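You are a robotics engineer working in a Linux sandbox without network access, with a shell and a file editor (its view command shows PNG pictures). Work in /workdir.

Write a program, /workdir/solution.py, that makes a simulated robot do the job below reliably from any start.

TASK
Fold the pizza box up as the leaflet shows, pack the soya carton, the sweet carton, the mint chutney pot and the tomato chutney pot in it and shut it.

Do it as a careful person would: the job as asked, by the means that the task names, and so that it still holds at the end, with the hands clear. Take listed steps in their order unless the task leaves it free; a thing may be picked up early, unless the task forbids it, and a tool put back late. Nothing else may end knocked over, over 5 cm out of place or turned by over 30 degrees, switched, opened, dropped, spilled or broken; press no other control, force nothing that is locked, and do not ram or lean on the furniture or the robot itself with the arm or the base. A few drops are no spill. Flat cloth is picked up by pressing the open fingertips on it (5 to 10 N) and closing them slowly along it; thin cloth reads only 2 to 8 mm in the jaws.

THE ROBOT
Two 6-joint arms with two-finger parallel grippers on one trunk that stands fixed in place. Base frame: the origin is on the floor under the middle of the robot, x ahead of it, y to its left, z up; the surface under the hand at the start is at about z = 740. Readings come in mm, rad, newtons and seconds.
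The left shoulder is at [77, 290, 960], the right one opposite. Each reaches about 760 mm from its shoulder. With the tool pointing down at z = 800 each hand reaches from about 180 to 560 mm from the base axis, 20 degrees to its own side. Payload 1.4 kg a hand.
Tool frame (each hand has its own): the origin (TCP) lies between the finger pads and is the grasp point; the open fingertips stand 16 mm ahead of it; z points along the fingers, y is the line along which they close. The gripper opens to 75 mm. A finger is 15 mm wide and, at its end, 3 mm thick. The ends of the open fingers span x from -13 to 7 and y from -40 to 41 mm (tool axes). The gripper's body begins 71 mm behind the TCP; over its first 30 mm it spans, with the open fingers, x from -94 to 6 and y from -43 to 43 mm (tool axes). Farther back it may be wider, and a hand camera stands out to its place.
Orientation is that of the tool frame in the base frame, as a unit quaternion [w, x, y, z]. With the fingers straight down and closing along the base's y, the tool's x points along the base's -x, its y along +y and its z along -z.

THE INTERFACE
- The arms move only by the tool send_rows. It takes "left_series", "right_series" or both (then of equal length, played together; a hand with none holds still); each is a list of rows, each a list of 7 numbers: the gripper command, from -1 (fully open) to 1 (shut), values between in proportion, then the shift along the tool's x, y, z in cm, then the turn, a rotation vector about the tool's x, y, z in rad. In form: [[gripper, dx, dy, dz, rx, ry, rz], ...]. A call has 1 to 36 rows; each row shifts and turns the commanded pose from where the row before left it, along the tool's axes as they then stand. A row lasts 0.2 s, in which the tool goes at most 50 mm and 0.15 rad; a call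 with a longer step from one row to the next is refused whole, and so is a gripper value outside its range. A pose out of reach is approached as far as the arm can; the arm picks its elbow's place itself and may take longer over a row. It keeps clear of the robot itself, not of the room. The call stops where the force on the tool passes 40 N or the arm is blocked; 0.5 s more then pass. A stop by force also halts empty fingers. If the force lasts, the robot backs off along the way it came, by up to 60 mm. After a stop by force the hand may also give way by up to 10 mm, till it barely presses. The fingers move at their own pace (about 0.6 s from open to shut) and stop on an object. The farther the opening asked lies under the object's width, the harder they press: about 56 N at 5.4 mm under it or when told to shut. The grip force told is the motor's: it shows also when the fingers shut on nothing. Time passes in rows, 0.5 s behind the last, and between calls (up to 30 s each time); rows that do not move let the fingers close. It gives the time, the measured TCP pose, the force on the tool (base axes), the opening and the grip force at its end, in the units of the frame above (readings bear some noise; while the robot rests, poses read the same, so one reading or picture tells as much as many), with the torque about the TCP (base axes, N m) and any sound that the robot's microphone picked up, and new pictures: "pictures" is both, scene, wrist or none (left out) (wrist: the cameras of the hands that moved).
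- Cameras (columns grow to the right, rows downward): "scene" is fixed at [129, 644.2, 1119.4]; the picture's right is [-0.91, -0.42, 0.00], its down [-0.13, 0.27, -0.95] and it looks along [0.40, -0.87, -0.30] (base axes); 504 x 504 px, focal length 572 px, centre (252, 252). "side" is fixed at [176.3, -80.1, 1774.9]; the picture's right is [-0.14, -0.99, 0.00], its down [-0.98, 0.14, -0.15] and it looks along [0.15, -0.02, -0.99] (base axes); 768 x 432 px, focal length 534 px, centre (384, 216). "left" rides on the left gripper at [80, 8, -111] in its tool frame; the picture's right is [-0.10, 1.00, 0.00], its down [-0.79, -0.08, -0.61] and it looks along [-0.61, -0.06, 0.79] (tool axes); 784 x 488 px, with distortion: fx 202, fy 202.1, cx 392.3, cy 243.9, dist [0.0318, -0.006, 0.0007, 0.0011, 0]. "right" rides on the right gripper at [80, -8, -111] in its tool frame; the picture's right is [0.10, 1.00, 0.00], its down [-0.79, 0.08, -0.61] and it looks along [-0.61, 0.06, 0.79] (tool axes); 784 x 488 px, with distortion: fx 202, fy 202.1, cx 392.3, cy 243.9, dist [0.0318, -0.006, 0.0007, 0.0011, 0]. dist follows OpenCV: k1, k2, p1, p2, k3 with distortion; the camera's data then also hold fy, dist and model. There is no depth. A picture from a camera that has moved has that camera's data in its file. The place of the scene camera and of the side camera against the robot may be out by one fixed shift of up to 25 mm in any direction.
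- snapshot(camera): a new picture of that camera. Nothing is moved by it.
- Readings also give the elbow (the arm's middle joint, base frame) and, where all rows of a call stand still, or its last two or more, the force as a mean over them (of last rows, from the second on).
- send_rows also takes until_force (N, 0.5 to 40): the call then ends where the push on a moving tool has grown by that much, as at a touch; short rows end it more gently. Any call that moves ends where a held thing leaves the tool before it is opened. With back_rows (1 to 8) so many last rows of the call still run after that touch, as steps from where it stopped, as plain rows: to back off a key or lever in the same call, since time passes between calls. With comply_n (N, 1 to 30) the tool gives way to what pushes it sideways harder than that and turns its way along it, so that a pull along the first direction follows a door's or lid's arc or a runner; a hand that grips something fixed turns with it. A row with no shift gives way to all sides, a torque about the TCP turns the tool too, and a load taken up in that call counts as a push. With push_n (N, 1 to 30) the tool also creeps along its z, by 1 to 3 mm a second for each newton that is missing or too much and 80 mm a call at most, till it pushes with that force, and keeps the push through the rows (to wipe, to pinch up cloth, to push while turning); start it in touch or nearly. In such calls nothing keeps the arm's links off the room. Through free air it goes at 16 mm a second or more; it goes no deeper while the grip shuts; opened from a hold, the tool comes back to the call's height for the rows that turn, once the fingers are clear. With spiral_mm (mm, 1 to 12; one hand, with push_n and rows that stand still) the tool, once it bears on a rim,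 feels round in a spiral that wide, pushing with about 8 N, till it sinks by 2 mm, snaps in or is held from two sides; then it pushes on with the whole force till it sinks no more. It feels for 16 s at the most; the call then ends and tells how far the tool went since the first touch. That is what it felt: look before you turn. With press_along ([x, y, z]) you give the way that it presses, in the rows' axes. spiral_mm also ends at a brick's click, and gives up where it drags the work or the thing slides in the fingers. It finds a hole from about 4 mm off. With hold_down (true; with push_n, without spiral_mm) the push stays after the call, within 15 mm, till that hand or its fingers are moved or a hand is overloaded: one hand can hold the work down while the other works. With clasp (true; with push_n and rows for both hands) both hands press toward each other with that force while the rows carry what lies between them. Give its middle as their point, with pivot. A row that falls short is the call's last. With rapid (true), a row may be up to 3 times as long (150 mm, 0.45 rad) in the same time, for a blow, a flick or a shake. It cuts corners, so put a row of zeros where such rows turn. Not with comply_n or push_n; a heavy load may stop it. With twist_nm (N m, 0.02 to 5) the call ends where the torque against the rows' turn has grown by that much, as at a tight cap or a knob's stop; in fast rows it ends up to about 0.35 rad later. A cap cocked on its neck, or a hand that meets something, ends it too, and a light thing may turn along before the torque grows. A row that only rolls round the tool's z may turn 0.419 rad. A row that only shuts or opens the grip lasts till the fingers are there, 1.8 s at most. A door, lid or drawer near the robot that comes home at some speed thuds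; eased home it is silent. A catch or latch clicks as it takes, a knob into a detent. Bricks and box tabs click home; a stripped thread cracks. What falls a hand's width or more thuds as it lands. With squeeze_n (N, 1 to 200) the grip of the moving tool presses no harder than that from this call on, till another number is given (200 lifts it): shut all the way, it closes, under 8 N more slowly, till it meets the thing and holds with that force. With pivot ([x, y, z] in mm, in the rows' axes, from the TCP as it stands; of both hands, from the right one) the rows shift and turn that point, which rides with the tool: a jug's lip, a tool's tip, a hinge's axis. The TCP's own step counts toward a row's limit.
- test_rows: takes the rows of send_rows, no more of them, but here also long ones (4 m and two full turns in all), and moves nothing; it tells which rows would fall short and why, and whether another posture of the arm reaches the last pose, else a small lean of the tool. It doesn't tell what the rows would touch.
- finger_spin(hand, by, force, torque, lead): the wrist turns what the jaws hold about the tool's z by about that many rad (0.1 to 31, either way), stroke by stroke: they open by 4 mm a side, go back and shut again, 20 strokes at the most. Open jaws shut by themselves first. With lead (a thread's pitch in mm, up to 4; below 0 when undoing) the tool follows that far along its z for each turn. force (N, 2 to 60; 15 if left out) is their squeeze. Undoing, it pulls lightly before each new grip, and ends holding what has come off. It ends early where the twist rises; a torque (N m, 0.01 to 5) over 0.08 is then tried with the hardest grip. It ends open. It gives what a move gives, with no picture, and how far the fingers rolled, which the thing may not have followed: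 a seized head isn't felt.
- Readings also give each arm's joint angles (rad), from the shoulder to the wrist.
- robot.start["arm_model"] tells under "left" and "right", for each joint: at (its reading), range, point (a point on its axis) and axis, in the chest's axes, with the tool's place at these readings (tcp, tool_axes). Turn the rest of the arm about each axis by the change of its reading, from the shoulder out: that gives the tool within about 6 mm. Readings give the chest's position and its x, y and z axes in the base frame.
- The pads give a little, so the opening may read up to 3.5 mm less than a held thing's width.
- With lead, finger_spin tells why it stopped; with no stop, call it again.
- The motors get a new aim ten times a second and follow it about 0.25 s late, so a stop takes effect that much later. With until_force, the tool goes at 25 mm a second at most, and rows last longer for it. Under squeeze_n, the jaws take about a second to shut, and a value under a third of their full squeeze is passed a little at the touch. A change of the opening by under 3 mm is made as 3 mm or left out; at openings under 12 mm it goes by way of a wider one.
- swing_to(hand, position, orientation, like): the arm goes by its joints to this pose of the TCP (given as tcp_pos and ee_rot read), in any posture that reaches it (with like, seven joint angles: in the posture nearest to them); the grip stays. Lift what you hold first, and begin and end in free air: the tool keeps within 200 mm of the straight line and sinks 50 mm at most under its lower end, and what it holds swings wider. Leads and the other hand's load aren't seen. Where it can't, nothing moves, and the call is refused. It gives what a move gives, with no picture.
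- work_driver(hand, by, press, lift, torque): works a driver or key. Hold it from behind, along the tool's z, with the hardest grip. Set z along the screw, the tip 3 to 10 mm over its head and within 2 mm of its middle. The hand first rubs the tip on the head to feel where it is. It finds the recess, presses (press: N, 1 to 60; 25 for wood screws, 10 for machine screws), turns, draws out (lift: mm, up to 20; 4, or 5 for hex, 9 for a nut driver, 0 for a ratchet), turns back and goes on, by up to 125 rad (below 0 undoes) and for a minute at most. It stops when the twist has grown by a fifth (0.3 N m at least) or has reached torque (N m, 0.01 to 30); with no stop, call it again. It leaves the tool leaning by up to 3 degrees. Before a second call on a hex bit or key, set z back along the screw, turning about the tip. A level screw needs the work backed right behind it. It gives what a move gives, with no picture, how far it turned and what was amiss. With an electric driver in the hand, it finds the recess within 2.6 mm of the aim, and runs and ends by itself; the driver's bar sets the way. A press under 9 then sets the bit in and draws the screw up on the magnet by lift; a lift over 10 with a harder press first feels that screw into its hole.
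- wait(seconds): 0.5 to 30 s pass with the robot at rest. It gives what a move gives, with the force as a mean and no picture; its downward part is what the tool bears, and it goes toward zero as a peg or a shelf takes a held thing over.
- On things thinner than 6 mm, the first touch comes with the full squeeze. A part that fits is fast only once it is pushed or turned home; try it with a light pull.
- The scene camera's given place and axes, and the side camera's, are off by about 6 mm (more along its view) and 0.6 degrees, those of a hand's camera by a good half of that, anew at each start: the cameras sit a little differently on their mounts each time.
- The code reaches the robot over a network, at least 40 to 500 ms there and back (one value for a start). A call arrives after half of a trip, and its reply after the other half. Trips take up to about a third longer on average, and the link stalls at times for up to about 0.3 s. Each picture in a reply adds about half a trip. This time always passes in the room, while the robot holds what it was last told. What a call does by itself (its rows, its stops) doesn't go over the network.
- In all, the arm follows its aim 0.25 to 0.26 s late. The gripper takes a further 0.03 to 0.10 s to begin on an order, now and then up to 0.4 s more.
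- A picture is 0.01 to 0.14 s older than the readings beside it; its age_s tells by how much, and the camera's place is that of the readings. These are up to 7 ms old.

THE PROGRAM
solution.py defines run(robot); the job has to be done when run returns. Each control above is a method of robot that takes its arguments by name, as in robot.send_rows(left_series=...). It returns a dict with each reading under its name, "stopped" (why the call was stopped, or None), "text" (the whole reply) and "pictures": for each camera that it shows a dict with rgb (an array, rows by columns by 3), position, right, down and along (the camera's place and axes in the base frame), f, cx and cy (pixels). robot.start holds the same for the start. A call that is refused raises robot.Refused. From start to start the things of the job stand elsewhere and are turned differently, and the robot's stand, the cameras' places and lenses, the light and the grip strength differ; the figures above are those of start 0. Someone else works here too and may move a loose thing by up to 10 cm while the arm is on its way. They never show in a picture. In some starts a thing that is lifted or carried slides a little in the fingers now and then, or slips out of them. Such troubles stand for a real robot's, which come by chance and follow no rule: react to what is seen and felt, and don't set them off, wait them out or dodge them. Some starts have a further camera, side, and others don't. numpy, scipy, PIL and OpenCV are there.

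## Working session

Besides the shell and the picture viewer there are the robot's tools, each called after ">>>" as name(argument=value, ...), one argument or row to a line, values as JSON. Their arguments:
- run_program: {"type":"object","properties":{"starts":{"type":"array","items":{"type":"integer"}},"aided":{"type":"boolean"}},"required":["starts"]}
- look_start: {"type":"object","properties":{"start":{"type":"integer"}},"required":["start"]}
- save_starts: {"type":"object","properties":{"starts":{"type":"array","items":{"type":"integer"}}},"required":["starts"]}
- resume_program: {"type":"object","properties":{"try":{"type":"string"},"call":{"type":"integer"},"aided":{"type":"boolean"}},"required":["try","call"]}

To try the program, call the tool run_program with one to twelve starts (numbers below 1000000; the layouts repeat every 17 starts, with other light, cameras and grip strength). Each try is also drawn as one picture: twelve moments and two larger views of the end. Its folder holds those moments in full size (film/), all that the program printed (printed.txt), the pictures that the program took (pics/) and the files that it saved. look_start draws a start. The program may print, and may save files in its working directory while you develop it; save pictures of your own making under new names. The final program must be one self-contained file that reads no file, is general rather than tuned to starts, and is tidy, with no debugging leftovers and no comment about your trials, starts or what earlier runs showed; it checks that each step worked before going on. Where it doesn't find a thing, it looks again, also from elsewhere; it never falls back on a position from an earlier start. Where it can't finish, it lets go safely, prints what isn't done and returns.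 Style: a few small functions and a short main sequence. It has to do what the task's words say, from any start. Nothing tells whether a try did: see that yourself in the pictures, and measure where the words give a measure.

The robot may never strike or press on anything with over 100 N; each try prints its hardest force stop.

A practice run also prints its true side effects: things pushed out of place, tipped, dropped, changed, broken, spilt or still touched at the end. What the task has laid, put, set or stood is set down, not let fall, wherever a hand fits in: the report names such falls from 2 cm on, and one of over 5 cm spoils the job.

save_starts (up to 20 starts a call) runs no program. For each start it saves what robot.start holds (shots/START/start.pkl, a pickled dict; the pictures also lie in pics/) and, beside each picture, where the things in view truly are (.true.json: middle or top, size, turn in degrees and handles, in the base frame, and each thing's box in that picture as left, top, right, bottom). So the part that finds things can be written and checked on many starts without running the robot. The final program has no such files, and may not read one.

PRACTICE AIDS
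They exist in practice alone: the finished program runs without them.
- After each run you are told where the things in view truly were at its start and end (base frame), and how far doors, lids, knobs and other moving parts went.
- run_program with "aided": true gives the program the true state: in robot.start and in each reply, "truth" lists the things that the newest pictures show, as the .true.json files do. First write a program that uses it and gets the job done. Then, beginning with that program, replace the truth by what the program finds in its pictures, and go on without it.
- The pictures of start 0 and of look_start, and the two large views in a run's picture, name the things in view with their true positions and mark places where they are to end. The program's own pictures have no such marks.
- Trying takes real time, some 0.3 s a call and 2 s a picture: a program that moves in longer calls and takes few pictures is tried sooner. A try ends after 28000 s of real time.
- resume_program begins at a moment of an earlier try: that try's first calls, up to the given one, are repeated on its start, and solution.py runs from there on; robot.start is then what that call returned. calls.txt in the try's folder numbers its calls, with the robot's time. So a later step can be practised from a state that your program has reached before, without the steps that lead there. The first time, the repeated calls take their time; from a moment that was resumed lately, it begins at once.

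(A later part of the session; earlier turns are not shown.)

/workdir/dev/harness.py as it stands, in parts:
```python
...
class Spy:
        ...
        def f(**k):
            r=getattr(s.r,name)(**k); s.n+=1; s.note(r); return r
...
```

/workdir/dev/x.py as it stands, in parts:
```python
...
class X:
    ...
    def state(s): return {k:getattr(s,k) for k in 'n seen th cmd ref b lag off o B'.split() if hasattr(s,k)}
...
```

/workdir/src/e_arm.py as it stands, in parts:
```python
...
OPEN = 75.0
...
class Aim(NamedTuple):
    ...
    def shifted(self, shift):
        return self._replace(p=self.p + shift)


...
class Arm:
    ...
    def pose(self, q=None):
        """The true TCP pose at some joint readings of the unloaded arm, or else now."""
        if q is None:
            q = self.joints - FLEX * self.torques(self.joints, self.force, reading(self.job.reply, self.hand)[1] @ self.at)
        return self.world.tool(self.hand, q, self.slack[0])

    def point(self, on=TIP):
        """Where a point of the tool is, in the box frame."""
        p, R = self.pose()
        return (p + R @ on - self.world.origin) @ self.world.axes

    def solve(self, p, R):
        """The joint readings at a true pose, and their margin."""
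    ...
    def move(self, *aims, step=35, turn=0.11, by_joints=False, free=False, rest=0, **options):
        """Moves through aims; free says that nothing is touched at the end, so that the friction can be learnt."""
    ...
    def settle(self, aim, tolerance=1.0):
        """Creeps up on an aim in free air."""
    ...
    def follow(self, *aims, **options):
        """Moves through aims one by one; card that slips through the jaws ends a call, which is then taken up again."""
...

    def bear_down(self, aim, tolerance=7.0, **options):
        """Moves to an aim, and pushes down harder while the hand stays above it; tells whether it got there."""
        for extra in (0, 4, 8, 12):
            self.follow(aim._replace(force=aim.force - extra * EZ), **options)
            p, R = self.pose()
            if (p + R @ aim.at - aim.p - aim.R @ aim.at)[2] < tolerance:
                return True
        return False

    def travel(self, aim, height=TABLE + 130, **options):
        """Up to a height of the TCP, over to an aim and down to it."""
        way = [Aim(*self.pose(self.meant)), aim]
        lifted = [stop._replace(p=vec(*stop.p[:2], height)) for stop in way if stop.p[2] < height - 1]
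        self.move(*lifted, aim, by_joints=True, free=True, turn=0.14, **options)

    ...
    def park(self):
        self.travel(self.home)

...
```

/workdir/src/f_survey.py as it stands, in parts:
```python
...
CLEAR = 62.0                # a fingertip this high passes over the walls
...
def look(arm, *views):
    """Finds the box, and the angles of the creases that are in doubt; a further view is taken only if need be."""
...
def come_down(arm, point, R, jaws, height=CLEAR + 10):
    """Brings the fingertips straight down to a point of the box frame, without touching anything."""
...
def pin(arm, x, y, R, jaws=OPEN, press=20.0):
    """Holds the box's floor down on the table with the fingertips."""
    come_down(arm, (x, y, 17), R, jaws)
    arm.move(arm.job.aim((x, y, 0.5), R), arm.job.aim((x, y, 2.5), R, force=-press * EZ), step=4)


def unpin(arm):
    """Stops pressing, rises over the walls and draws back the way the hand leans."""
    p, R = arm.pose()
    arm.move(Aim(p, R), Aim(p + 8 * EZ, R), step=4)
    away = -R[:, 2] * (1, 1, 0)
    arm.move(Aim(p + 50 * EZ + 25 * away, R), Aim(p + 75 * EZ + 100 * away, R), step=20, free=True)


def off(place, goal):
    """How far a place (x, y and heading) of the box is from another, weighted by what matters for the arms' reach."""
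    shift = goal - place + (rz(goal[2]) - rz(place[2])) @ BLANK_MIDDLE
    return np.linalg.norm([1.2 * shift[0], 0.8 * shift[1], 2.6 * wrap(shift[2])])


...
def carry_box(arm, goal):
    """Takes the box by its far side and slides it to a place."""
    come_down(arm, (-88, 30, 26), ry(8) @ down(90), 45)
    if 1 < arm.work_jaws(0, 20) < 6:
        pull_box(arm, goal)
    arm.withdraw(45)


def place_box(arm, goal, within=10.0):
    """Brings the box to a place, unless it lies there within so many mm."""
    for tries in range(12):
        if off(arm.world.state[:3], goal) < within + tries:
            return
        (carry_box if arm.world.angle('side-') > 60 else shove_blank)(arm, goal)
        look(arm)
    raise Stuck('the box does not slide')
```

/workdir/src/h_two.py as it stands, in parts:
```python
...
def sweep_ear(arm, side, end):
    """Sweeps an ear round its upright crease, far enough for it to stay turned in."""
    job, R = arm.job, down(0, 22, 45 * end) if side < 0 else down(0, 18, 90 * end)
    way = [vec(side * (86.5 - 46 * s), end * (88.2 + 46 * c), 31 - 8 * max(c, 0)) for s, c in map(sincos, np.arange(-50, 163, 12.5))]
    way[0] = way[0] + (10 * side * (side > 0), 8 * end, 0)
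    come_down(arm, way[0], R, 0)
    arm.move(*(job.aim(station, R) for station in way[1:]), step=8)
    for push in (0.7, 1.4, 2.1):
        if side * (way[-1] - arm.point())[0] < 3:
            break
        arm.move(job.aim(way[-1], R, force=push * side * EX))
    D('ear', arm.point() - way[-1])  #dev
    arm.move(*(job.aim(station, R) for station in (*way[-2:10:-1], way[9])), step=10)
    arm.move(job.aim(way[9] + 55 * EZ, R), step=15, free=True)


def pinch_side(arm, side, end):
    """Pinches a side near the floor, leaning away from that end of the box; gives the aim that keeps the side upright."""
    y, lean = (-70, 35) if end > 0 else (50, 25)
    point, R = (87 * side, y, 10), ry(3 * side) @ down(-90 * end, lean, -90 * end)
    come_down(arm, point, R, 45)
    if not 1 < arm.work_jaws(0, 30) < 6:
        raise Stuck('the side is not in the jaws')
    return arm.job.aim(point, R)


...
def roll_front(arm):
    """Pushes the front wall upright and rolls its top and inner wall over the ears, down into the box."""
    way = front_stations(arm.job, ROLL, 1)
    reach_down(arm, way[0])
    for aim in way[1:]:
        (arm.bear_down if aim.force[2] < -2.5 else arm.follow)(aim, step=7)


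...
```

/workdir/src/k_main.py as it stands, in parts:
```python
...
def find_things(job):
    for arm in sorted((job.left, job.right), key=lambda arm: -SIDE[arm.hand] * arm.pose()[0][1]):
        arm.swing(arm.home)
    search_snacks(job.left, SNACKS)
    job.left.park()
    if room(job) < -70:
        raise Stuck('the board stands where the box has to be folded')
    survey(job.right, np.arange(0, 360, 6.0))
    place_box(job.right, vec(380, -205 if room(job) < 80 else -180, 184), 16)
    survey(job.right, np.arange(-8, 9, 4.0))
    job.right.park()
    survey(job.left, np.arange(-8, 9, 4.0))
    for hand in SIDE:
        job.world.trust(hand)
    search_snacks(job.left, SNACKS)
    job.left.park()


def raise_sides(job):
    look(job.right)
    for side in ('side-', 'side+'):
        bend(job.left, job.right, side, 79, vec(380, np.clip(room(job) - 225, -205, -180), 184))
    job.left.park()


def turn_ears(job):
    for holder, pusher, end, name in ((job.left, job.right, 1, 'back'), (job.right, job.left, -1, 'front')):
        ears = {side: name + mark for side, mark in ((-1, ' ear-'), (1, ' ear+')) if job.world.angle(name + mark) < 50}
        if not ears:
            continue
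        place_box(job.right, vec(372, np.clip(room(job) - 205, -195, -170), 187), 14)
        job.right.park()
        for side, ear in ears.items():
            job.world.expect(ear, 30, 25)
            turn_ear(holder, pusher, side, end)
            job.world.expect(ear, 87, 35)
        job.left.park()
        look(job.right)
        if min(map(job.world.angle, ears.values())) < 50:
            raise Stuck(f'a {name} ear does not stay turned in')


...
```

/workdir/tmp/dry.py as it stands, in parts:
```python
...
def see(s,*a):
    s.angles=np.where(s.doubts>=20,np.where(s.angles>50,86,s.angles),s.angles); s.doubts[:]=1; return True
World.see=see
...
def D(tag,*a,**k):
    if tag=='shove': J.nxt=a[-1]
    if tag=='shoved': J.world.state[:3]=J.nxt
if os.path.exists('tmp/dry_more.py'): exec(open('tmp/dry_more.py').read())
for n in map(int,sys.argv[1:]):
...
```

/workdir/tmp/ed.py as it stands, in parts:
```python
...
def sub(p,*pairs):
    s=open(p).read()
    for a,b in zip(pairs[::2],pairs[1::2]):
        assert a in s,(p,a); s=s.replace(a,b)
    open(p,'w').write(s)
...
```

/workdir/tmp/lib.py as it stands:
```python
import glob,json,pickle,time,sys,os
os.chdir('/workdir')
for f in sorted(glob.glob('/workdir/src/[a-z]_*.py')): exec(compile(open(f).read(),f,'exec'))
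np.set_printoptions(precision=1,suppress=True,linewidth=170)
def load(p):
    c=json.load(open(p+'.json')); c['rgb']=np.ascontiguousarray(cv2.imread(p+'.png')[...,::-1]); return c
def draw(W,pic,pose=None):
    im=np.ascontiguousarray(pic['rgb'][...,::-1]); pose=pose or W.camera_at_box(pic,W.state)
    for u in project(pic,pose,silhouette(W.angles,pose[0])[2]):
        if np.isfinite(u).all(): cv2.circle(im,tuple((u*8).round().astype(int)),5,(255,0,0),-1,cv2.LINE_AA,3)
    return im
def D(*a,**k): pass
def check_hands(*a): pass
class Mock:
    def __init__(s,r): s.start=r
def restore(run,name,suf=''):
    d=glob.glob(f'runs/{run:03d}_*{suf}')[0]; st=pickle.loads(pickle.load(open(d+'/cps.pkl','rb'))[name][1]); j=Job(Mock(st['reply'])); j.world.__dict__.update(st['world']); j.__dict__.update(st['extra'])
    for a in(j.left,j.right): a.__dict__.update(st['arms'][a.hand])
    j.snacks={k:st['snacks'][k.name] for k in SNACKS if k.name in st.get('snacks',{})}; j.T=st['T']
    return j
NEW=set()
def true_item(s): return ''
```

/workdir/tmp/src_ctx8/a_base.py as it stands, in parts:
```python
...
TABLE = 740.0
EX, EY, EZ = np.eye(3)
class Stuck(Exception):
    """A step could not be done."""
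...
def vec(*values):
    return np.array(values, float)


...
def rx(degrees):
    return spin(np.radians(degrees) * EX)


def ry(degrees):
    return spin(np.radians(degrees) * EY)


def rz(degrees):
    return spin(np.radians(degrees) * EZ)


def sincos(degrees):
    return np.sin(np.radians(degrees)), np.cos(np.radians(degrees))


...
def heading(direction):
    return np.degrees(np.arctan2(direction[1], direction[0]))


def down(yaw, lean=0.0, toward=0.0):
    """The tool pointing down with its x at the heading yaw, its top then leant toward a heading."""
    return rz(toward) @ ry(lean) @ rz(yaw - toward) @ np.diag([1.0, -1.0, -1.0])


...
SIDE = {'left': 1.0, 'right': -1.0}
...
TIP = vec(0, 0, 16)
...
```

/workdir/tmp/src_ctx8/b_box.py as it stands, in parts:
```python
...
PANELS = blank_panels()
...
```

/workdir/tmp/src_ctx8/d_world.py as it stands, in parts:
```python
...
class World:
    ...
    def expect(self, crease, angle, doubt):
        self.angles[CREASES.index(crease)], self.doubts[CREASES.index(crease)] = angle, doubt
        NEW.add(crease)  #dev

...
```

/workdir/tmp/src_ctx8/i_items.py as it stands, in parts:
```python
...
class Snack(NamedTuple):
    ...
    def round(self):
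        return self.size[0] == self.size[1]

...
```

```bash
cd /workdir && ALL=1 ./lg 77 0 435 446 l side- fe- | cut -c1-100; ALL=1 ./lg 77 13 308 324 l front top inner fe+ side+ | cut -c1-100; ALL=1 ./lg 77 12 500 542 r side- | grep -v settle | cut -c1-100 | head -24
```

```text
435 pictur 44,-607,194 L 1,0 w75 g0 F 3,0,-1 B 374,-170,187,0 80 -1
436 park 44,-607,194 L 1,0 w75 g0 F 2,0,0 B 374,-170,187,0 80 -1
437 come_d -84,-74,71 L -3,-35 w45 g0 F 1,0,-2 B 374,-170,187,0 80 -1
438 settle -81,-76,61 L -4,-34 w45 g0 F -6,5,-1 B 374,-170,187,0 80 -1
439 settle -86,-70,76 L -3,-35 w45 g0 F -2,3,2 B 374,-170,187,0 80 -1
440 settle -84,-73,74 L -3,-35 w45 g0 F 0,2,0 B 374,-170,187,0 80 -1
441 settle -84,-72,70 L -3,-35 w45 g0 F -4,4,0 B 374,-170,187,0 80 -1
442 come_d -118,-71,31 L 0,-39 w45 g1 F 2,-1,-4 B 362,-188,188,5 36 -1
443 settle -116,-73,7 L -5,-36 w45 g0 F 2,-2,-3 B 354,-189,192,25 24 2
444 settle -115,-74,8 L -6,-35 w45 g0 F 0,-2,-1 B 353,-189,192,24 24 2
445 settle -115,-77,10 L -6,-34 w45 g0 F 1,-1,0 B 353,-190,192,23 24 2
446 work_j -130,-75,14 L -7,-34 w0 g33 F 0,-2,-1 B 342,-194,194,4 19 1
308 roll_f 56,-85,55 L 5,-10 w68 g0 F -4,7,-12 B 389,-178,187,0 103 54 12 144 71
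309 roll_f 55,-84,55 L 5,-10 w68 g0 F -1,2,-15 B 389,-178,187,0 103 54 12 145 71
310 roll_f 53,-84,55 L 5,-10 w68 g0 F -4,4,-18 B 389,-178,187,0 103 55 12 146 72
311 roll_f 57,-84,54 L 4,-8 w65 g0 F -3,6,-12 B 389,-178,187,0 103 56 12 147 72
312 roll_f 56,-83,55 L 4,-8 w65 g0 F 0,4,-16 B 389,-178,187,0 103 57 12 148 72
313 roll_f 55,-82,55 L 4,-8 w66 g0 F -2,1,-21 B 389,-178,187,0 103 57 12 148 73
314 roll_f 54,-83,55 L 5,-8 w66 g1 F -3,4,-24 B 389,-178,187,0 102 58 12 149 73
315 roll_f 57,-80,53 L 4,-7 w56 g1 F -3,4,-15 B 389,-178,187,0 102 59 12 150 74
316 roll_f 55,-79,54 L 4,-7 w56 g1 F -1,2,-18 B 389,-178,187,0 102 60 12 150 74
317 roll_f 54,-79,54 L 5,-7 w56 g1 F -2,4,-23 B 389,-178,187,0 102 60 12 151 74
318 roll_f 54,-80,53 L 5,-7 w56 g0 F -3,1,-26 B 389,-178,187,0 102 60 12 152 74
319 roll_f 56,-76,53 L 4,-7 w45 g1 F -1,2,-12 B 389,-178,187,0 101 62 12 152 74
320 roll_f 55,-76,53 L 5,-7 w45 g1 F -2,2,-16 B 389,-178,187,0 101 62 12 153 75
321 roll_f 54,-75,54 L 5,-7 w45 g2 F -2,0,-21 B 389,-178,187,0 101 63 12 153 75
322 roll_f 54,-76,53 L 5,-7 w45 g2 F -3,-1,-24 B 389,-178,187,0 101 63 12 154 75
323 roll_f 57,-71,53 L 5,-6 w24 g1 F -2,3,-13 B 389,-178,187,0 100 66 9 153 75
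324 pinch_ 57,-70,53 L 5,-5 w14 g1 F -2,4,-10 B 389,-178,187,0 100 67 7 151 76
500 come_d -89,29,74 L 8,0 w44 g0 F 1,-1,-1 B 380,-175,186,0 82
501 come_d -86,31,25 L 8,0 w44 g0 F 0,0,-1 B 380,-175,186,0 82
506 work_j -90,27,26 L 8,0 w4 g22 F -1,0,-2 B 377,-177,186,0 92
507 pull_b -90,28,26 L 5,0 w3 g18 F -4,-1,-2 B 377,-176,187,0 92
512 withdr -100,24,26 L 8,0 w45 g0 F -1,-1,-1 B 382,-175,186,0 82
513 withdr -89,28,74 L 6,-1 w45 g0 F 0,0,1 B 382,-175,186,0 82
514 pictur -30,19,173 L 0,0 w73 g0 F 1,0,2 B 382,-175,186,0 82
515 come_d -96,28,72 L 10,0 w45 g0 F 0,0,-2 B 382,-175,186,0 82
517 come_d -89,27,26 L 8,0 w45 g0 F 0,0,-1 B 382,-175,186,0 82
518 work_j -90,28,24 L 8,0 w4 g21 F 2,1,-2 B 379,-176,187,0 92
519 pull_b -90,28,24 L 5,0 w3 g17 F -5,-2,-2 B 379,-176,187,0 92
524 withdr -94,32,22 L 7,-1 w45 g0 F 1,1,-1 B 381,-175,187,0 82
525 withdr -90,33,73 L 6,-1 w45 g0 F -1,0,2 B 381,-175,187,0 82
526 pictur -30,18,174 L 1,0 w73 g0 F 2,0,1 B 381,-175,187,0 82
527 come_d -94,30,73 L 9,0 w44 g0 F 0,0,-2 B 381,-175,187,0 82
532 come_d -90,29,26 L 8,0 w44 g0 F -1,-1,-2 B 381,-175,187,0 82
534 work_j -90,29,25 L 8,0 w4 g22 F 1,0,-2 B 377,-176,187,0 92
535 pull_b -90,29,24 L 6,-1 w3 g18 F -3,-1,-3 B 377,-176,187,0 92
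540 withdr -93,27,23 L 7,-1 w45 g0 F 2,0,0 B 382,-176,186,0 82
541 withdr -87,29,72 L 6,-1 w45 g0 F 0,-1,3 B 382,-176,186,0 82
542 pictur -30,16,177 L 0,0 w75 g0 F -2,1,2 B 382,-176,186,0 82
```

```bash
cd /workdir && cat > tmp/a.py <<'E'
exec(open('/workdir/tmp/lib.py').read())
for run in map(int,sys.argv[1:]):
  for d in sorted(glob.glob(f'runs/{run:03d}_*')):
    L=pickle.load(open(d+'/log.pkl','rb')); j=restore(run,'end',d.split('_')[1]); o=[]; offs=[]; B=None; prev=None; pend=None
    for e in L:
        r=e['r']
        for t in r.get('truth') or []:
            if t['name']=='pizza box': B=t
        if prev and 'look' in prev['fn'] and 'look' not in e['fn']: OFF=e['box']-vec(*B['centre'][:2],B['yaw']%360); offs.append(OFF)
        prev=e
        if e['fn'][:2]==['work_jaws','pinch_side']:
            h=min(SIDE,key=lambda h:r[h+'_tcp_pos'][2]); arm=getattr(j,h); j.reply=r; cmd,arm.force,arm.at,sl=e['cmd'][h]; arm.slack[0]=sl; p,R=arm.pose()
            t=(p+R@TIP-vec(*B['centre'][:2],740)-vec(*OFF[:2],0))@rz(B['yaw']+OFF[2]); o.append('%s%.0f(%.0f)'%(h[0],t[0],OFF[0]))
    print(d[5:],*o,'| offx',' '.join('%.0f'%v[0] for v in offs[-22:]))
E
python3 tmp/a.py 77
```

```text
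077_start0 l-131(-2) l-88(-3) l-91(-2) l-87(-2) | offx -0 -2 -1 0 0 0 -0 -0 -2 -0 0 -0 0 0 -0 -0 -2 -0 -13 -3 -2 -2
077_start12 l-82(-5) l92(-5) r-90(-4) r83(-4) r83(-5) | offx -5 -5 -2 -2 -2 -2 -2 -1 -1 -1 -2 -6 -3 -5 -4 -4 -5 -5 -4 -4 -5 -5
077_start13 l-95(-10) l79(-10) r-91(-9) r82(-9) r82(-11) | offx -10 -8 -8 -8 -7 -10 -9 -10 -11 -10 -11 -10 -10
077_start3 l-94(3) l79(3) r-89(4) r82(4) r80(3) | offx 4 4 5 5 5 5 6 7 7 6 6 7 6 3 5 3 4 4 3 3 4 4
077_start5 l-91(-15) l82(-15) r-90(-15) r82(-15) r81(-16) | offx -12 -14 -14 -15 -16 -12 -13 -13 -12 -12 -11 -12 -15 -15 -16 -16 -16 -16
```

```bash
cd /workdir && cat > src/g_fold.py <<'E'
# ---------------------------------------------------------------- creasing

# For each level crease: where one hand holds the card down, and where along the crease the other one works.
HOLDS = {'side-': (15, -42, 30), 'side+': (-5, -42, 30), 'wing-': (20, 190, 258), 'wing+': (-12, 186, 258), 'flap': (25, 188, -35)}


class Straddle:
    """A hand over a level crease, with its inner finger over the card and its outer finger at the panel's edge.

    Places are given by how far they lie outside the crease and above the table. A positive lean raises the outer finger;
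    the pitch leans the hand along the crease, away from the other hand.
    """

    def __init__(self, arm, crease, pitch):
        panel = PANELS[crease]
        self.arm, self.out, self.length = arm, panel.out, (panel.outline @ panel.out[:2]).max() - panel.at
        self.hinge = panel.at * panel.out + HOLDS[crease][2] * np.abs(np.cross(panel.out, EZ))
        self.pitch = pitch * abs(panel.out[0])
        self.sense = min((1, -1), key=lambda s: abs(arm.solve(*arm.job.aim(self.hinge, down(heading(self.out) + 90 * s))[:2])[0][5]))

    def aim(self, finger, out, up, lean, width, push=(0, 0), jaws=None):
        """The aim that has the tip of the outer (1) or inner (-1) finger at a place and pushes outward and upward with it."""
        across = rz(heading(self.out))
        R = across @ ry(-lean) @ across.T @ down(heading(self.out) + 90 * self.sense, self.pitch, 90)
        corner = TIP + vec(6 * np.sign(R[1, 0] * self.pitch), finger * self.sense * width / 2, 0)
        return self.arm.job.aim(self.hinge + out * self.out + up * EZ, R, jaws or width, push[0] * self.out + push[1] * EZ, corner)

    def station(self, angle, push=0.0, gap=0.0):
        """The aim of the outer finger that holds the panel at an angle: by its edge, and from upright on by its face."""
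        (s, c), radius = sincos(angle), self.length - 12
        lean, width = np.interp(angle, (40, 160), (-6, 0)), np.interp(angle, (30, 90, 160), (60, 38, 28))
        if angle > 90:
            return self.aim(1, radius * c + 1.5 * s + gap, radius * s + 1.5 * (1 - c), lean, width, (-push * s, push * c))
        rise = np.interp(angle, (12, 30, 90), (-0.3, 0.3, 0))
        return self.aim(1, self.length * c + gap, max(0.5, self.length * s - 12), lean, width, (-push, push * rise))

    def angle(self):
        """The panel's angle, while the outer fingertip presses on its face."""
        tip = self.arm.point(self.arm.at) - self.hinge
        return heading((tip @ self.out, tip[2] - 3)) % 360

    def descend(self, aim):
        high = aim._replace(p=vec(*aim.p[:2], TABLE + CLEAR + 20))
        self.arm.travel(high, height=0, squeeze_n=200)
        self.arm.settle(high, 3)
        self.arm.move(aim, step=15, free=True)
        self.arm.settle(aim, 1.5)

    def lift_edge(self, gap):
        """Stands on the inner finger, takes the flat panel's edge with the very tip of the outer one and leans over with it."""
        def stand(lean, jaws=self.length - 6, drag=4.0):
            return self.aim(-1, foot, 2.5, lean, max(jaws, arm.width - 1), (-drag, -23), jaws)

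        arm, foot = self.arm, self.length + gap - OPEN
        self.descend(self.aim(-1, foot, 9, 1, OPEN))
        arm.move(self.aim(-1, foot, 0.5, 1, OPEN), stand(1, OPEN, 2), stand(-4.3, OPEN, 2), step=4)
        D('foot', self.lean(), arm.point(arm.at) - self.hinge, arm.job.reply['right_force'][2], quiet=True)  #dev
        arm.follow(stand(-4.3), squeeze_n=8, rest=3)
        arm.follow(stand(-2), turn=0.01)
        for lean, turn in ((1, 0.015), (10, 0.04), (19, 0.05), (28, 0.05)):
            arm.follow(stand(lean), turn=turn, squeeze_n=11)
            if arm.grip < 2:
                break
        D('edge', self.lean(), arm.width, arm.grip)  #dev
        caught = arm.grip > 2
        arm.follow(stand(min(lean, 8), OPEN, 0), self.aim(-1, foot, 12, 2, OPEN), squeeze_n=200)
        return caught

    def lean(self):  #dev
        return np.degrees(np.arcsin(self.sense * self.arm.pose()[1][2, 1]))  #dev

    def fold_over(self, rest, peak):
        """Sweeps a raised panel upright, takes it anew just under its edge, presses it on to the peak angle and lets it spring back."""
        arm, start = self.arm, max(12, rest - 15)
        self.descend(self.station(start, gap=9).shifted(5 * EZ))
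        if rest < 45:
            arm.move(self.station(start, gap=6), *(self.station(start + more, 5) for more in (0, 10, 20, 30, 40)), step=5)
            D('up', arm.point(arm.at) - self.hinge)  #dev
            arm.move(self.station(start + 40, gap=5), self.station(40, gap=8), step=10, free=True)
            rest = 52
        arm.move(*(self.station(angle, np.interp(angle, (rest, rest + 30, 130, 155), (0, 2.7, 3.2, 4)))
                   for angle in np.arange(rest - 10, peak - 5, 10)), step=6)
        for push in (4, 5.5, 7, 9, 11):
            if self.angle() < peak - 2:
                arm.move(self.station(peak, push))
        D('peak', self.angle(), arm.point(arm.at) - self.hinge, np.linalg.norm(arm.force))  #dev
        arm.move(*map(self.station, (135, 115, 95, 75)), self.aim(1, 20, CLEAR, 0, 48), step=12, free=True)


def bend(holder, folder, crease, least, place):
    """Lifts a flat panel's edge and folds the panel over, with the card held down, till it rests at the least angle or more."""
    world, raised, peak = folder.world, False, 152
    for _ in range(9):
        rest = world.angle(crease)
        if rest > least:
            return
        if off(world.state[:3], place) > 24:
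            holder.park()
            place_box(folder, place)
        sweeping = raised or rest > 22
        hand = Straddle(folder, crease, 28 * sweeping)
        if sweeping:
            folder.travel(hand.station(90).shifted(vec(0, -40, 70)), height=0)
            pin(holder, *HOLDS[crease][:2], down(-80, 47, -70) if PANELS[crease].parent == 'lid' else rx(34) @ down(0, 10), 0, 20)
            world.expect(crease, 55, 22)
            hand.fold_over(rest, peak)
            unpin(holder)
            raised, peak = False, min(peak + 6, 170)
        else:
            world.expect(crease, 10, 5)
            raised = hand.lift_edge(7)
        look(folder, hand.aim(1, -10, 100, 0, OPEN))
    raise Stuck(f'the {crease} panel does not stay up')


E
cat > tmp/e.py <<'E'
exec(open('/workdir/tmp/ed.py').read())
sub('src/h_two.py',"np.arange(-50, 163, 12.5)","np.arange(-50, 113, 12.5)",
"""    for push in (0.7, 1.4, 2.1):
        if side * (way[-1] - arm.point())[0] < 3:
            break
        arm.move(job.aim(way[-1], R, force=push * side * EX))
""","""    for push in (0.7, 1.4, 2.1):
        if end * (arm.point() - way[-1])[1] > 2:
            arm.move(job.aim(way[-1], R, force=-push * end * EY))
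""","for station in (*way[-2:10:-1], way[9])), step=10)","for station in way[-2:6:-1]), step=10)","job.aim(way[9] + 55 * EZ, R)","job.aim(way[7] + 55 * EZ, R)",
"far enough for it to stay turned in.","so far that it stays turned in and yet springs against the wall that rises.",
"    come_down(arm, point, R, 45)\n    if not 1","    come_down(arm, (91 * side, y, 10), R, 62)\n    arm.move(arm.job.aim(point, R, 30))\n    if not 1",
"""        (arm.bear_down if aim.force[2] < -2.5 else arm.follow)(aim, step=7)
""","""        if aim.force[2] > -2.5:
            arm.follow(aim, step=7)
        elif not arm.bear_down(aim, step=7):
            raise Stuck('the inner wall does not go down')
        D('roll', arm.point(arm.at)[1:], arm.force[2])  #dev
""")
sub('src/e_arm.py',"for extra in (0, 4, 8, 12):","for extra in (0, 3, 6, 9):","tolerance=7.0","tolerance=9.0")
sub('src/f_survey.py',"come_down(arm, (-88, 30, 26), ry(8) @ down(90), 45)","come_down(arm, (-90, 30, 22), down(90), 55)","def place_box(arm, goal, within=10.0):","def place_box(arm, goal, within=12.0):","within + tries:","within + 2 * tries:","for tries in range(12):","for tries in range(10):")
sub('src/k_main.py',"side, 79, vec(380,","side, 78, vec(392,","place_box(job.right, vec(380, -205","place_box(job.right, vec(392, -205","job.world.expect(ear, 87, 35)","job.world.expect(ear, 65, 26)","job.world.expect(ear, 30, 25)","job.world.expect(ear, 20, 25)","(name + mark) < 50}","(name + mark) < 45}","ears.values())) < 50:","ears.values())) < 45:")
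sub('tmp/dry.py',"np.where(s.angles>50,86,s.angles)","np.where(abs(s.angles-55)<1,86,s.angles)")
open('tmp/dry_more.py','a').write('''
_sg=shelf_gap; CL={}
def shelf_gap(*a):
    g=_sg(*a); f=sys._getframe(1); fr={}
    if f.f_code.co_name=='rows_to' and g<-1:
        while f: fr[f.f_code.co_name]=f; f=f.f_back
        key=(fr['bend'].f_locals['crease'] if 'bend' in fr else '')+' '+[n for n in fr if n not in('rows_to','plan','<listcomp>','move','follow','settle','bear_down','come_down','travel')][0]; CL[key]=min(CL.get(key,0),round(g))
    return g
atexit.register(lambda:print('CLAMP',CL))
''')
E
python3 tmp/e.py; python3 tmp/dry.py 13 0
```

```text
5 11 | 60 128 | 125 272 | 156 331 | 188 392 | 268 555 | 284 595 | 316 660 | 332 698 | 13
17 40 | 72 158 | 137 303 | 168 362 | 207 437 | 287 600 | 303 640 | 335 701 | 351 738 | 0
CLAMP {'side- pin': -9, 'side+ lift_edge': -17, 'wing+ lift_edge': -3, ' pin': -9, ' unpin': -2, ' tuck_lid': -6, ' pick': -13}
WALL side+ lpin 16 | side+ lunpin 17 |  lpress_tabs 1 | wing- lpin 14 | wing- lunpin 15 | wing+ lpin 14 | wing+ lunpin 15 | flap lpin 14 | flap lunpin 15 |  lpin 10 |  lunpin 11
 lift_front 15 0.30 | wing+ travel 20 0.07 | wing+ descend 23 0.67
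```

```bash
cd /workdir && ./mk all
```

```text
(no output)
```

>>> run_program(
  starts=[0,13,4,14],
  aided=true,
)

```text
start 0: the program ran to its end; ended at 936 s after 486 calls; force stops 0; side effects: snack box is still touched; snack box inner is still touched; picture: runs/078_start0/film.png
truly, at the start (base frame, mm): pizza box middle [365.0, -182.0, 741.0], turned -157.0 degrees; soya carton middle [414.0, 111.0, 764.0], turned -84.0 degrees; pizza box inside top [366.0, -183.0, 743.0], turned -157.0 degrees; sweet carton middle [493.0, 119.0, 760.0], turned -84.0 degrees; mint chutney pot middle [262.0, 96.0, 763.0], turned -84.0 degrees; tomato chutney pot middle [337.0, 103.0, 763.0], turned -84.0 degrees; pizza box front wall middle [320.0, -74.0, 741.0], turned to -0.0 degrees (shut 90.0, open 0.0); pizza box right side middle [262.0, -225.0, 741.0], turned to 0.0 degrees (shut 90.0, open 0.0); pizza box left side middle [468.0, -139.0, 742.0], turned to -0.0 degrees (shut 90.0, open 0.0); pizza box wall top middle [309.0, -48.0, 741.0], turned to 0.0 degrees (shut 90.0, open 0.0); pizza box back wall middle [410.0, -289.0, 742.0], turned to 0.3 degrees (shut 90.0, open 0.0); pizza box right front ear middle [217.0, -116.0, 742.0], turned to 0.0 degrees (shut 90.0, open 0.0); pizza box left front ear middle [423.0, -30.0, 742.0], turned to -0.0 degrees (shut 90.0, open 0.0); pizza box inner wall middle [299.0, -22.0, 741.0], turned to 0.0 degrees (shut 90.0, open 0.0); pizza box right back ear middle [307.0, -332.0, 742.0], turned to 0.0 degrees (shut 90.0, open 0.0); pizza box left back ear middle [513.0, -246.0, 741.0], turned to 0.0 degrees (shut 90.0, open 0.0)
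truly, at the end (base frame, mm): pizza box middle [383.0, -175.0, 741.0], turned -175.0 degrees; soya carton middle [414.0, 111.0, 764.0], turned -84.0 degrees; pizza box inside top [383.0, -177.0, 743.0], turned -175.0 degrees; sweet carton middle [493.0, 119.0, 760.0], turned -84.0 degrees; mint chutney pot middle [262.0, 96.0, 763.0], turned -84.0 degrees; tomato chutney pot middle [337.0, 103.0, 763.0], turned -84.0 degrees; pizza box right front ear middle [306.0, -112.0, 772.0], turned to 128.8 degrees (shut 90.0, open 0.0); pizza box right back ear middle [322.0, -284.0, 772.0], turned to 58.1 degrees (shut 90.0, open 0.0); pizza box back wall middle [393.0, -291.0, 742.0], turned to 0.0 degrees (shut 90.0, open 0.0); pizza box wall top middle [376.0, -94.0, 793.0], turned to 44.3 degrees (shut 90.0, open 0.0); pizza box inner wall middle [379.0, -121.0, 800.0], turned to 26.9 degrees (shut 90.0, open 0.0); pizza box right side middle [290.0, -183.0, 766.0], turned to 74.1 degrees (shut 90.0, open 0.0); pizza box front wall middle [376.0, -87.0, 766.0], turned to 98.2 degrees (shut 90.0, open 0.0); pizza box left back ear middle [460.0, -269.0, 772.0], turned to 64.5 degrees (shut 90.0, open 0.0); pizza box left side middle [476.0, -167.0, 766.0], turned to 74.6 degrees (shut 90.0, open 0.0); pizza box left front ear middle [448.0, -99.0, 772.0], turned to 127.9 degrees (shut 90.0, open 0.0)
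truly, parts that move: pizza box front wall turns from 90 (shut) to 0 (open) degrees: -0 at the start, -0 to 98.5 on the way, 98.2 at the end; pizza box right side turns from 90 (shut) to 0 (open) degrees: 0 at the start, 0 to 138.5 on the way, 74.1 at the end; pizza box left side turns from 90 (shut) to 0 (open) degrees: -0 at the start, -0 to 137.1 on the way, 74.6 at the end; pizza box wall top turns from 90 (shut) to 0 (open) degrees: 0 at the start, 0 to 44.6 on the way, 44.3 at the end; pizza box back wall turns from 90 (shut) to 0 (open) degrees: 0.3 at the start, -0.3 to 1.4 on the way, 0 at the end; pizza box right front ear turns from 90 (shut) to 0 (open) degrees: 0 at the start, -7.7 to 138.8 on the way, 128.8 at the end; pizza box left front ear turns from 90 (shut) to 0 (open) degrees: -0 at the start, -4.6 to 127.9 on the way, 127.9 at the end; pizza box inner wall turns from 90 (shut) to 0 (open) degrees: 0 at the start, 0 to 26.9 on the way, 26.9 at the end

start 13: the program ran to its end; ended at 1021 s after 468 calls; force stops 0; side effects: none; picture: runs/078_start13/film.png
truly, at the start (base frame, mm): pizza box middle [392.0, -180.0, 741.0], turned -172.0 degrees; soya carton middle [381.0, 186.0, 764.0], turned -101.0 degrees; pizza box inside top [393.0, -182.0, 743.0], turned -172.0 degrees; sweet carton middle [459.0, 171.0, 760.0], turned -101.0 degrees; mint chutney pot middle [231.0, 216.0, 763.0], turned -101.0 degrees; tomato chutney pot middle [305.0, 201.0, 763.0], turned -101.0 degrees; snack board middle [344.0, 194.0, 744.0], turned -101.0 degrees; pizza box right front ear middle [266.0, -79.0, 741.0], turned to -0.0 degrees (shut 90.0, open 0.0); pizza box right side middle [282.0, -195.0, 741.0], turned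 to 0.0 degrees (shut 90.0, open 0.0); pizza box inner wall middle [369.0, -9.0, 741.0], turned to 0.0 degrees (shut 90.0, open 0.0); pizza box front wall middle [376.0, -64.0, 741.0], turned to -0.0 degrees (shut 90.0, open 0.0); pizza box wall top middle [373.0, -36.0, 741.0], turned to -0.0 degrees (shut 90.0, open 0.0); pizza box right back ear middle [298.0, -310.0, 741.0], turned to 0.0 degrees (shut 90.0, open 0.0); pizza box left front ear middle [487.0, -48.0, 741.0], turned to -0.0 degrees (shut 90.0, open 0.0); pizza box back wall middle [408.0, -296.0, 741.0], turned to -0.0 degrees (shut 90.0, open 0.0); pizza box left side middle [503.0, -165.0, 741.0], turned to 0.0 degrees (shut 90.0, open 0.0)
truly, at the end (base frame, mm): pizza box middle [393.0, -177.0, 742.0], turned -174.0 degrees; soya carton middle [381.0, 186.0, 764.0], turned -101.0 degrees; pizza box inside top [393.0, -179.0, 743.0], turned -174.0 degrees; sweet carton middle [459.0, 171.0, 760.0], turned -101.0 degrees; mint chutney pot middle [231.0, 216.0, 763.0], turned -101.0 degrees; tomato chutney pot middle [305.0, 201.0, 763.0], turned -101.0 degrees; pizza box left side middle [483.0, -169.0, 766.0], turned to 81.2 degrees (shut 90.0, open 0.0); pizza box left back ear middle [467.0, -270.0, 770.0], turned to 65.9 degrees (shut 90.0, open 0.0); pizza box right side middle [304.0, -186.0, 767.0], turned to 85.2 degrees (shut 90.0, open 0.0); pizza box right back ear middle [338.0, -286.0, 768.0], turned to 59.0 degrees (shut 90.0, open 0.0); pizza box left front ear middle [447.0, -70.0, 770.0], turned to 62.5 degrees (shut 90.0, open 0.0); pizza box back wall middle [404.0, -294.0, 742.0], turned to -0.0 degrees (shut 90.0, open 0.0); pizza box right front ear middle [320.0, -82.0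, 769.0], turned to 61.6 degrees (shut 90.0, open 0.0); pizza box front wall middle [381.0, -61.0, 742.0], turned to 0.0 degrees (shut 90.0, open 0.0); pizza box wall top middle [379.0, -34.0, 744.0], turned to 39.9 degrees (shut 90.0, open 0.0); pizza box inner wall middle [377.0, -12.0, 762.0], turned to 0.1 degrees (shut 90.0, open 0.0)
truly, parts that move: pizza box right front ear turns from 90 (shut) to 0 (open) degrees: -0 at the start, -30.1 to 117.5 on the way, 61.6 at the end; pizza box right side turns from 90 (shut) to 0 (open) degrees: 0 at the start, 0 to 147.6 on the way, 85.2 at the end; pizza box inner wall turns from 90 (shut) to 0 (open) degrees: 0 at the start, -0.9 to 13.4 on the way, 0.1 at the end; pizza box front wall turns from 90 (shut) to 0 (open) degrees: -0 at the start, -0 to 11.5 on the way, 0 at the end; pizza box wall top turns from 90 (shut) to 0 (open) degrees: -0 at the start, -0 to 77.9 on the way, 39.9 at the end; pizza box right back ear turns from 90 (shut) to 0 (open) degrees: 0 at the start, -30 to 113.4 on the way, 59 at the end; pizza box left front ear turns from 90 (shut) to 0 (open) degrees: -0 at the start, -8.6 to 119.5 on the way, 62.5 at the end; pizza box back wall turns from 90 (shut) to 0 (open) degrees: -0 at the start, -0.7 to 1.5 on the way, -0 at the end

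start 4: the program ran to its end; ended at 1197 s after 590 calls; force stops 0; side effects: none; picture: runs/078_start4/film.png
truly, at the start (base frame, mm): pizza box middle [415.0, -174.0, 741.0], turned -176.0 degrees; soya carton middle [332.0, 220.0, 764.0], turned 2.0 degrees; pizza box inside top [415.0, -176.0, 743.0], turned -176.0 degrees; sweet carton middle [329.0, 299.0, 760.0], turned 2.0 degrees; mint chutney pot middle [339.0, 67.0, 763.0], turned 2.0 degrees; tomato chutney pot middle [336.0, 142.0, 763.0], turned 2.0 degrees; pizza box right front ear middle [296.0, -64.0, 741.0], turned to -0.0 degrees (shut 90.0, open 0.0); pizza box right side middle [304.0, -181.0, 741.0], turned to 0.0 degrees (shut 90.0, open 0.0); pizza box front wall middle [407.0, -57.0, 741.0], turned to -0.0 degrees (shut 90.0, open 0.0); pizza box wall top middle [405.0, -29.0, 741.0], turned to -0.0 degrees (shut 90.0, open 0.0); pizza box inner wall middle [404.0, -1.0, 741.0], turned to 0.0 degrees (shut 90.0, open 0.0); snack board middle [334.0, 182.0, 744.0], turned 2.0 degrees; pizza box right back ear middle [312.0, -297.0, 741.0], turned to 0.0 degrees (shut 90.0, open 0.0); pizza box left front ear middle [519.0, -49.0, 741.0], turned to -0.0 degrees (shut 90.0, open 0.0); pizza box back wall middle [423.0, -290.0, 741.0], turned to -0.0 degrees (shut 90.0, open 0.0); pizza box left side middle [527.0, -166.0, 741.0], turned to 0.0 degrees (shut 90.0, open 0.0)
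truly, at the end (base frame, mm): pizza box middle [378.0, -225.0, 742.0], turned -175.0 degrees; soya carton middle [332.0, 220.0, 764.0], turned 2.0 degrees; pizza box inside top [378.0, -227.0, 743.0], turned -175.0 degrees; sweet carton middle [329.0, 299.0, 760.0], turned 2.0 degrees; mint chutney pot middle [339.0, 67.0, 763.0], turned 2.0 degrees; tomato chutney pot middle [336.0, 142.0, 763.0], turned 2.0 degrees; pizza box left side middle [469.0, -218.0, 766.0], turned to 79.7 degrees (shut 90.0, open 0.0); pizza box left back ear middle [453.0, -321.0, 770.0], turned to 61.2 degrees (shut 90.0, open 0.0); pizza box left front ear middle [433.0, -125.0, 771.0], turned to 75.1 degrees (shut 90.0, open 0.0); pizza box right side middle [287.0, -233.0, 766.0], turned to 79.3 degrees (shut 90.0, open 0.0); pizza box right back ear middle [318.0, -335.0, 770.0], turned to 54.0 degrees (shut 90.0, open 0.0); pizza box back wall middle [388.0, -342.0, 741.0], turned to 0.0 degrees (shut 90.0, open 0.0); pizza box right front ear middle [303.0, -129.0, 771.0], turned to 61.1 degrees (shut 90.0, open 0.0); pizza box front wall middle [368.0, -109.0, 742.0], turned to -0.0 degrees (shut 90.0, open 0.0); pizza box inner wall middle [364.0, -63.0, 765.0], turned to 0.5 degrees (shut 90.0, open 0.0); pizza box wall top middle [366.0, -82.0, 744.0], turned to 47.9 degrees (shut 90.0, open 0.0)
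truly, parts that move: pizza box right front ear turns from 90 (shut) to 0 (open) degrees: -0 at the start, -8.5 to 118 on the way, 61.1 at the end; pizza box right side turns from 90 (shut) to 0 (open) degrees: 0 at the start, 0 to 138.8 on the way, 79.3 at the end; pizza box front wall turns from 90 (shut) to 0 (open) degrees: -0 at the start, -0 to 14.3 on the way, -0 at the end; pizza box wall top turns from 90 (shut) to 0 (open) degrees: -0 at the start, -0 to 86 on the way, 47.9 at the end; pizza box inner wall turns from 90 (shut) to 0 (open) degrees: 0 at the start, -0.5 to 13.4 on the way, 0.5 at the end; pizza box right back ear turns from 90 (shut) to 0 (open) degrees: 0 at the start, -8.5 to 107.5 on the way, 54 at the end; pizza box left front ear turns from 90 (shut) to 0 (open) degrees: -0 at the start, -12.3 to 142.8 on the way, 75.1 at the end; pizza box back wall turns from 90 (shut) to 0 (open) degrees: -0 at the start, -0.5 to 1.8 on the way, 0 at the end

start 14: the program ran to its end; ended at 1096 s after 520 calls; force stops 1, the hardest at 40 N; side effects: checked towel was pushed out of place; picture: runs/078_start14/film.png
truly, at the start (base frame, mm): pizza box middle [427.0, -91.0, 742.0], turned -151.0 degrees; soya carton middle [456.0, 227.0, 764.0], turned -108.0 degrees; pizza box inside top [427.0, -92.0, 743.0], turned -151.0 degrees; sweet carton middle [531.0, 202.0, 760.0], turned -108.0 degrees; mint chutney pot middle [310.0, 275.0, 763.0], turned -108.0 degrees; tomato chutney pot middle [382.0, 252.0, 763.0], turned -108.0 degrees; pizza box right front ear middle [272.0, -43.0, 742.0], turned to 0.0 degrees (shut 90.0, open 0.0); snack board middle [420.0, 239.0, 744.0], turned -108.0 degrees; pizza box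 right side middle [329.0, -146.0, 742.0], turned to 0.1 degrees (shut 90.0, open 0.0); pizza box front wall middle [369.0, 11.0, 742.0], turned to -0.0 degrees (shut 90.0, open 0.0); pizza box wall top middle [355.0, 36.0, 742.0], turned to 0.0 degrees (shut 90.0, open 0.0); pizza box inner wall middle [342.0, 60.0, 742.0], turned to 0.0 degrees (shut 90.0, open 0.0); pizza box right back ear middle [386.0, -247.0, 742.0], turned to -0.0 degrees (shut 90.0, open 0.0); pizza box left front ear middle [466.0, 66.0, 742.0], turned to -0.0 degrees (shut 90.0, open 0.0); pizza box back wall middle [484.0, -193.0, 742.0], turned to 0.6 degrees (shut 90.0, open 0.0); pizza box left side middle [524.0, -36.0, 742.0], turned to -0.0 degrees (shut 90.0, open 0.0)
truly, at the end (base frame, mm): pizza box middle [397.0, -176.0, 742.0], turned -175.0 degrees; soya carton middle [456.0, 227.0, 764.0], turned -108.0 degrees; pizza box inside top [398.0, -178.0, 743.0], turned -175.0 degrees; sweet carton middle [531.0, 202.0, 760.0], turned -108.0 degrees; mint chutney pot middle [310.0, 275.0, 763.0], turned -108.0 degrees; tomato chutney pot middle [382.0, 252.0, 763.0], turned -108.0 degrees; pizza box left side middle [488.0, -169.0, 766.0], turned to 80.2 degrees (shut 90.0, open 0.0); pizza box left back ear middle [472.0, -272.0, 770.0], turned to 62.4 degrees (shut 90.0, open 0.0); pizza box right side middle [308.0, -184.0, 766.0], turned to 82.3 degrees (shut 90.0, open 0.0); pizza box right back ear middle [340.0, -284.0, 769.0], turned to 58.8 degrees (shut 90.0, open 0.0); pizza box left front ear middle [455.0, -68.0, 770.0], turned to 59.2 degrees (shut 90.0, open 0.0); pizza box back wall middle [407.0, -293.0, 742.0], turned to 0.1 degrees (shut 90.0, open 0.0);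 pizza box right front ear middle [325.0, -79.0, 770.0], turned to 60.9 degrees (shut 90.0, open 0.0); pizza box front wall middle [388.0, -60.0, 742.0], turned to 0.0 degrees (shut 90.0, open 0.0); pizza box wall top middle [386.0, -32.0, 744.0], turned to 34.3 degrees (shut 90.0, open 0.0); pizza box inner wall middle [384.0, -9.0, 759.0], turned to -0.0 degrees (shut 90.0, open 0.0)
truly, parts that move: pizza box right front ear turns from 90 (shut) to 0 (open) degrees: 0 at the start, -16.8 to 118.7 on the way, 60.9 at the end; pizza box right side turns from 90 (shut) to 0 (open) degrees: 0.1 at the start, 0 to 142.5 on the way, 82.3 at the end; pizza box front wall turns from 90 (shut) to 0 (open) degrees: -0 at the start, -0 to 12.1 on the way, 0 at the end; pizza box wall top turns from 90 (shut) to 0 (open) degrees: 0 at the start, 0 to 72.1 on the way, 34.3 at the end; pizza box inner wall turns from 90 (shut) to 0 (open) degrees: 0 at the start, -0.9 to 13.4 on the way, -0 at the end; pizza box right back ear turns from 90 (shut) to 0 (open) degrees: -0 at the start, -16.7 to 112.9 on the way, 58.8 at the end; pizza box left front ear turns from 90 (shut) to 0 (open) degrees: -0 at the start, -9.2 to 113.8 on the way, 59.2 at the end; pizza box back wall turns from 90 (shut) to 0 (open) degrees: 0.6 at the start, -0.1 to 1.3 on the way, 0.1 at the end
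```

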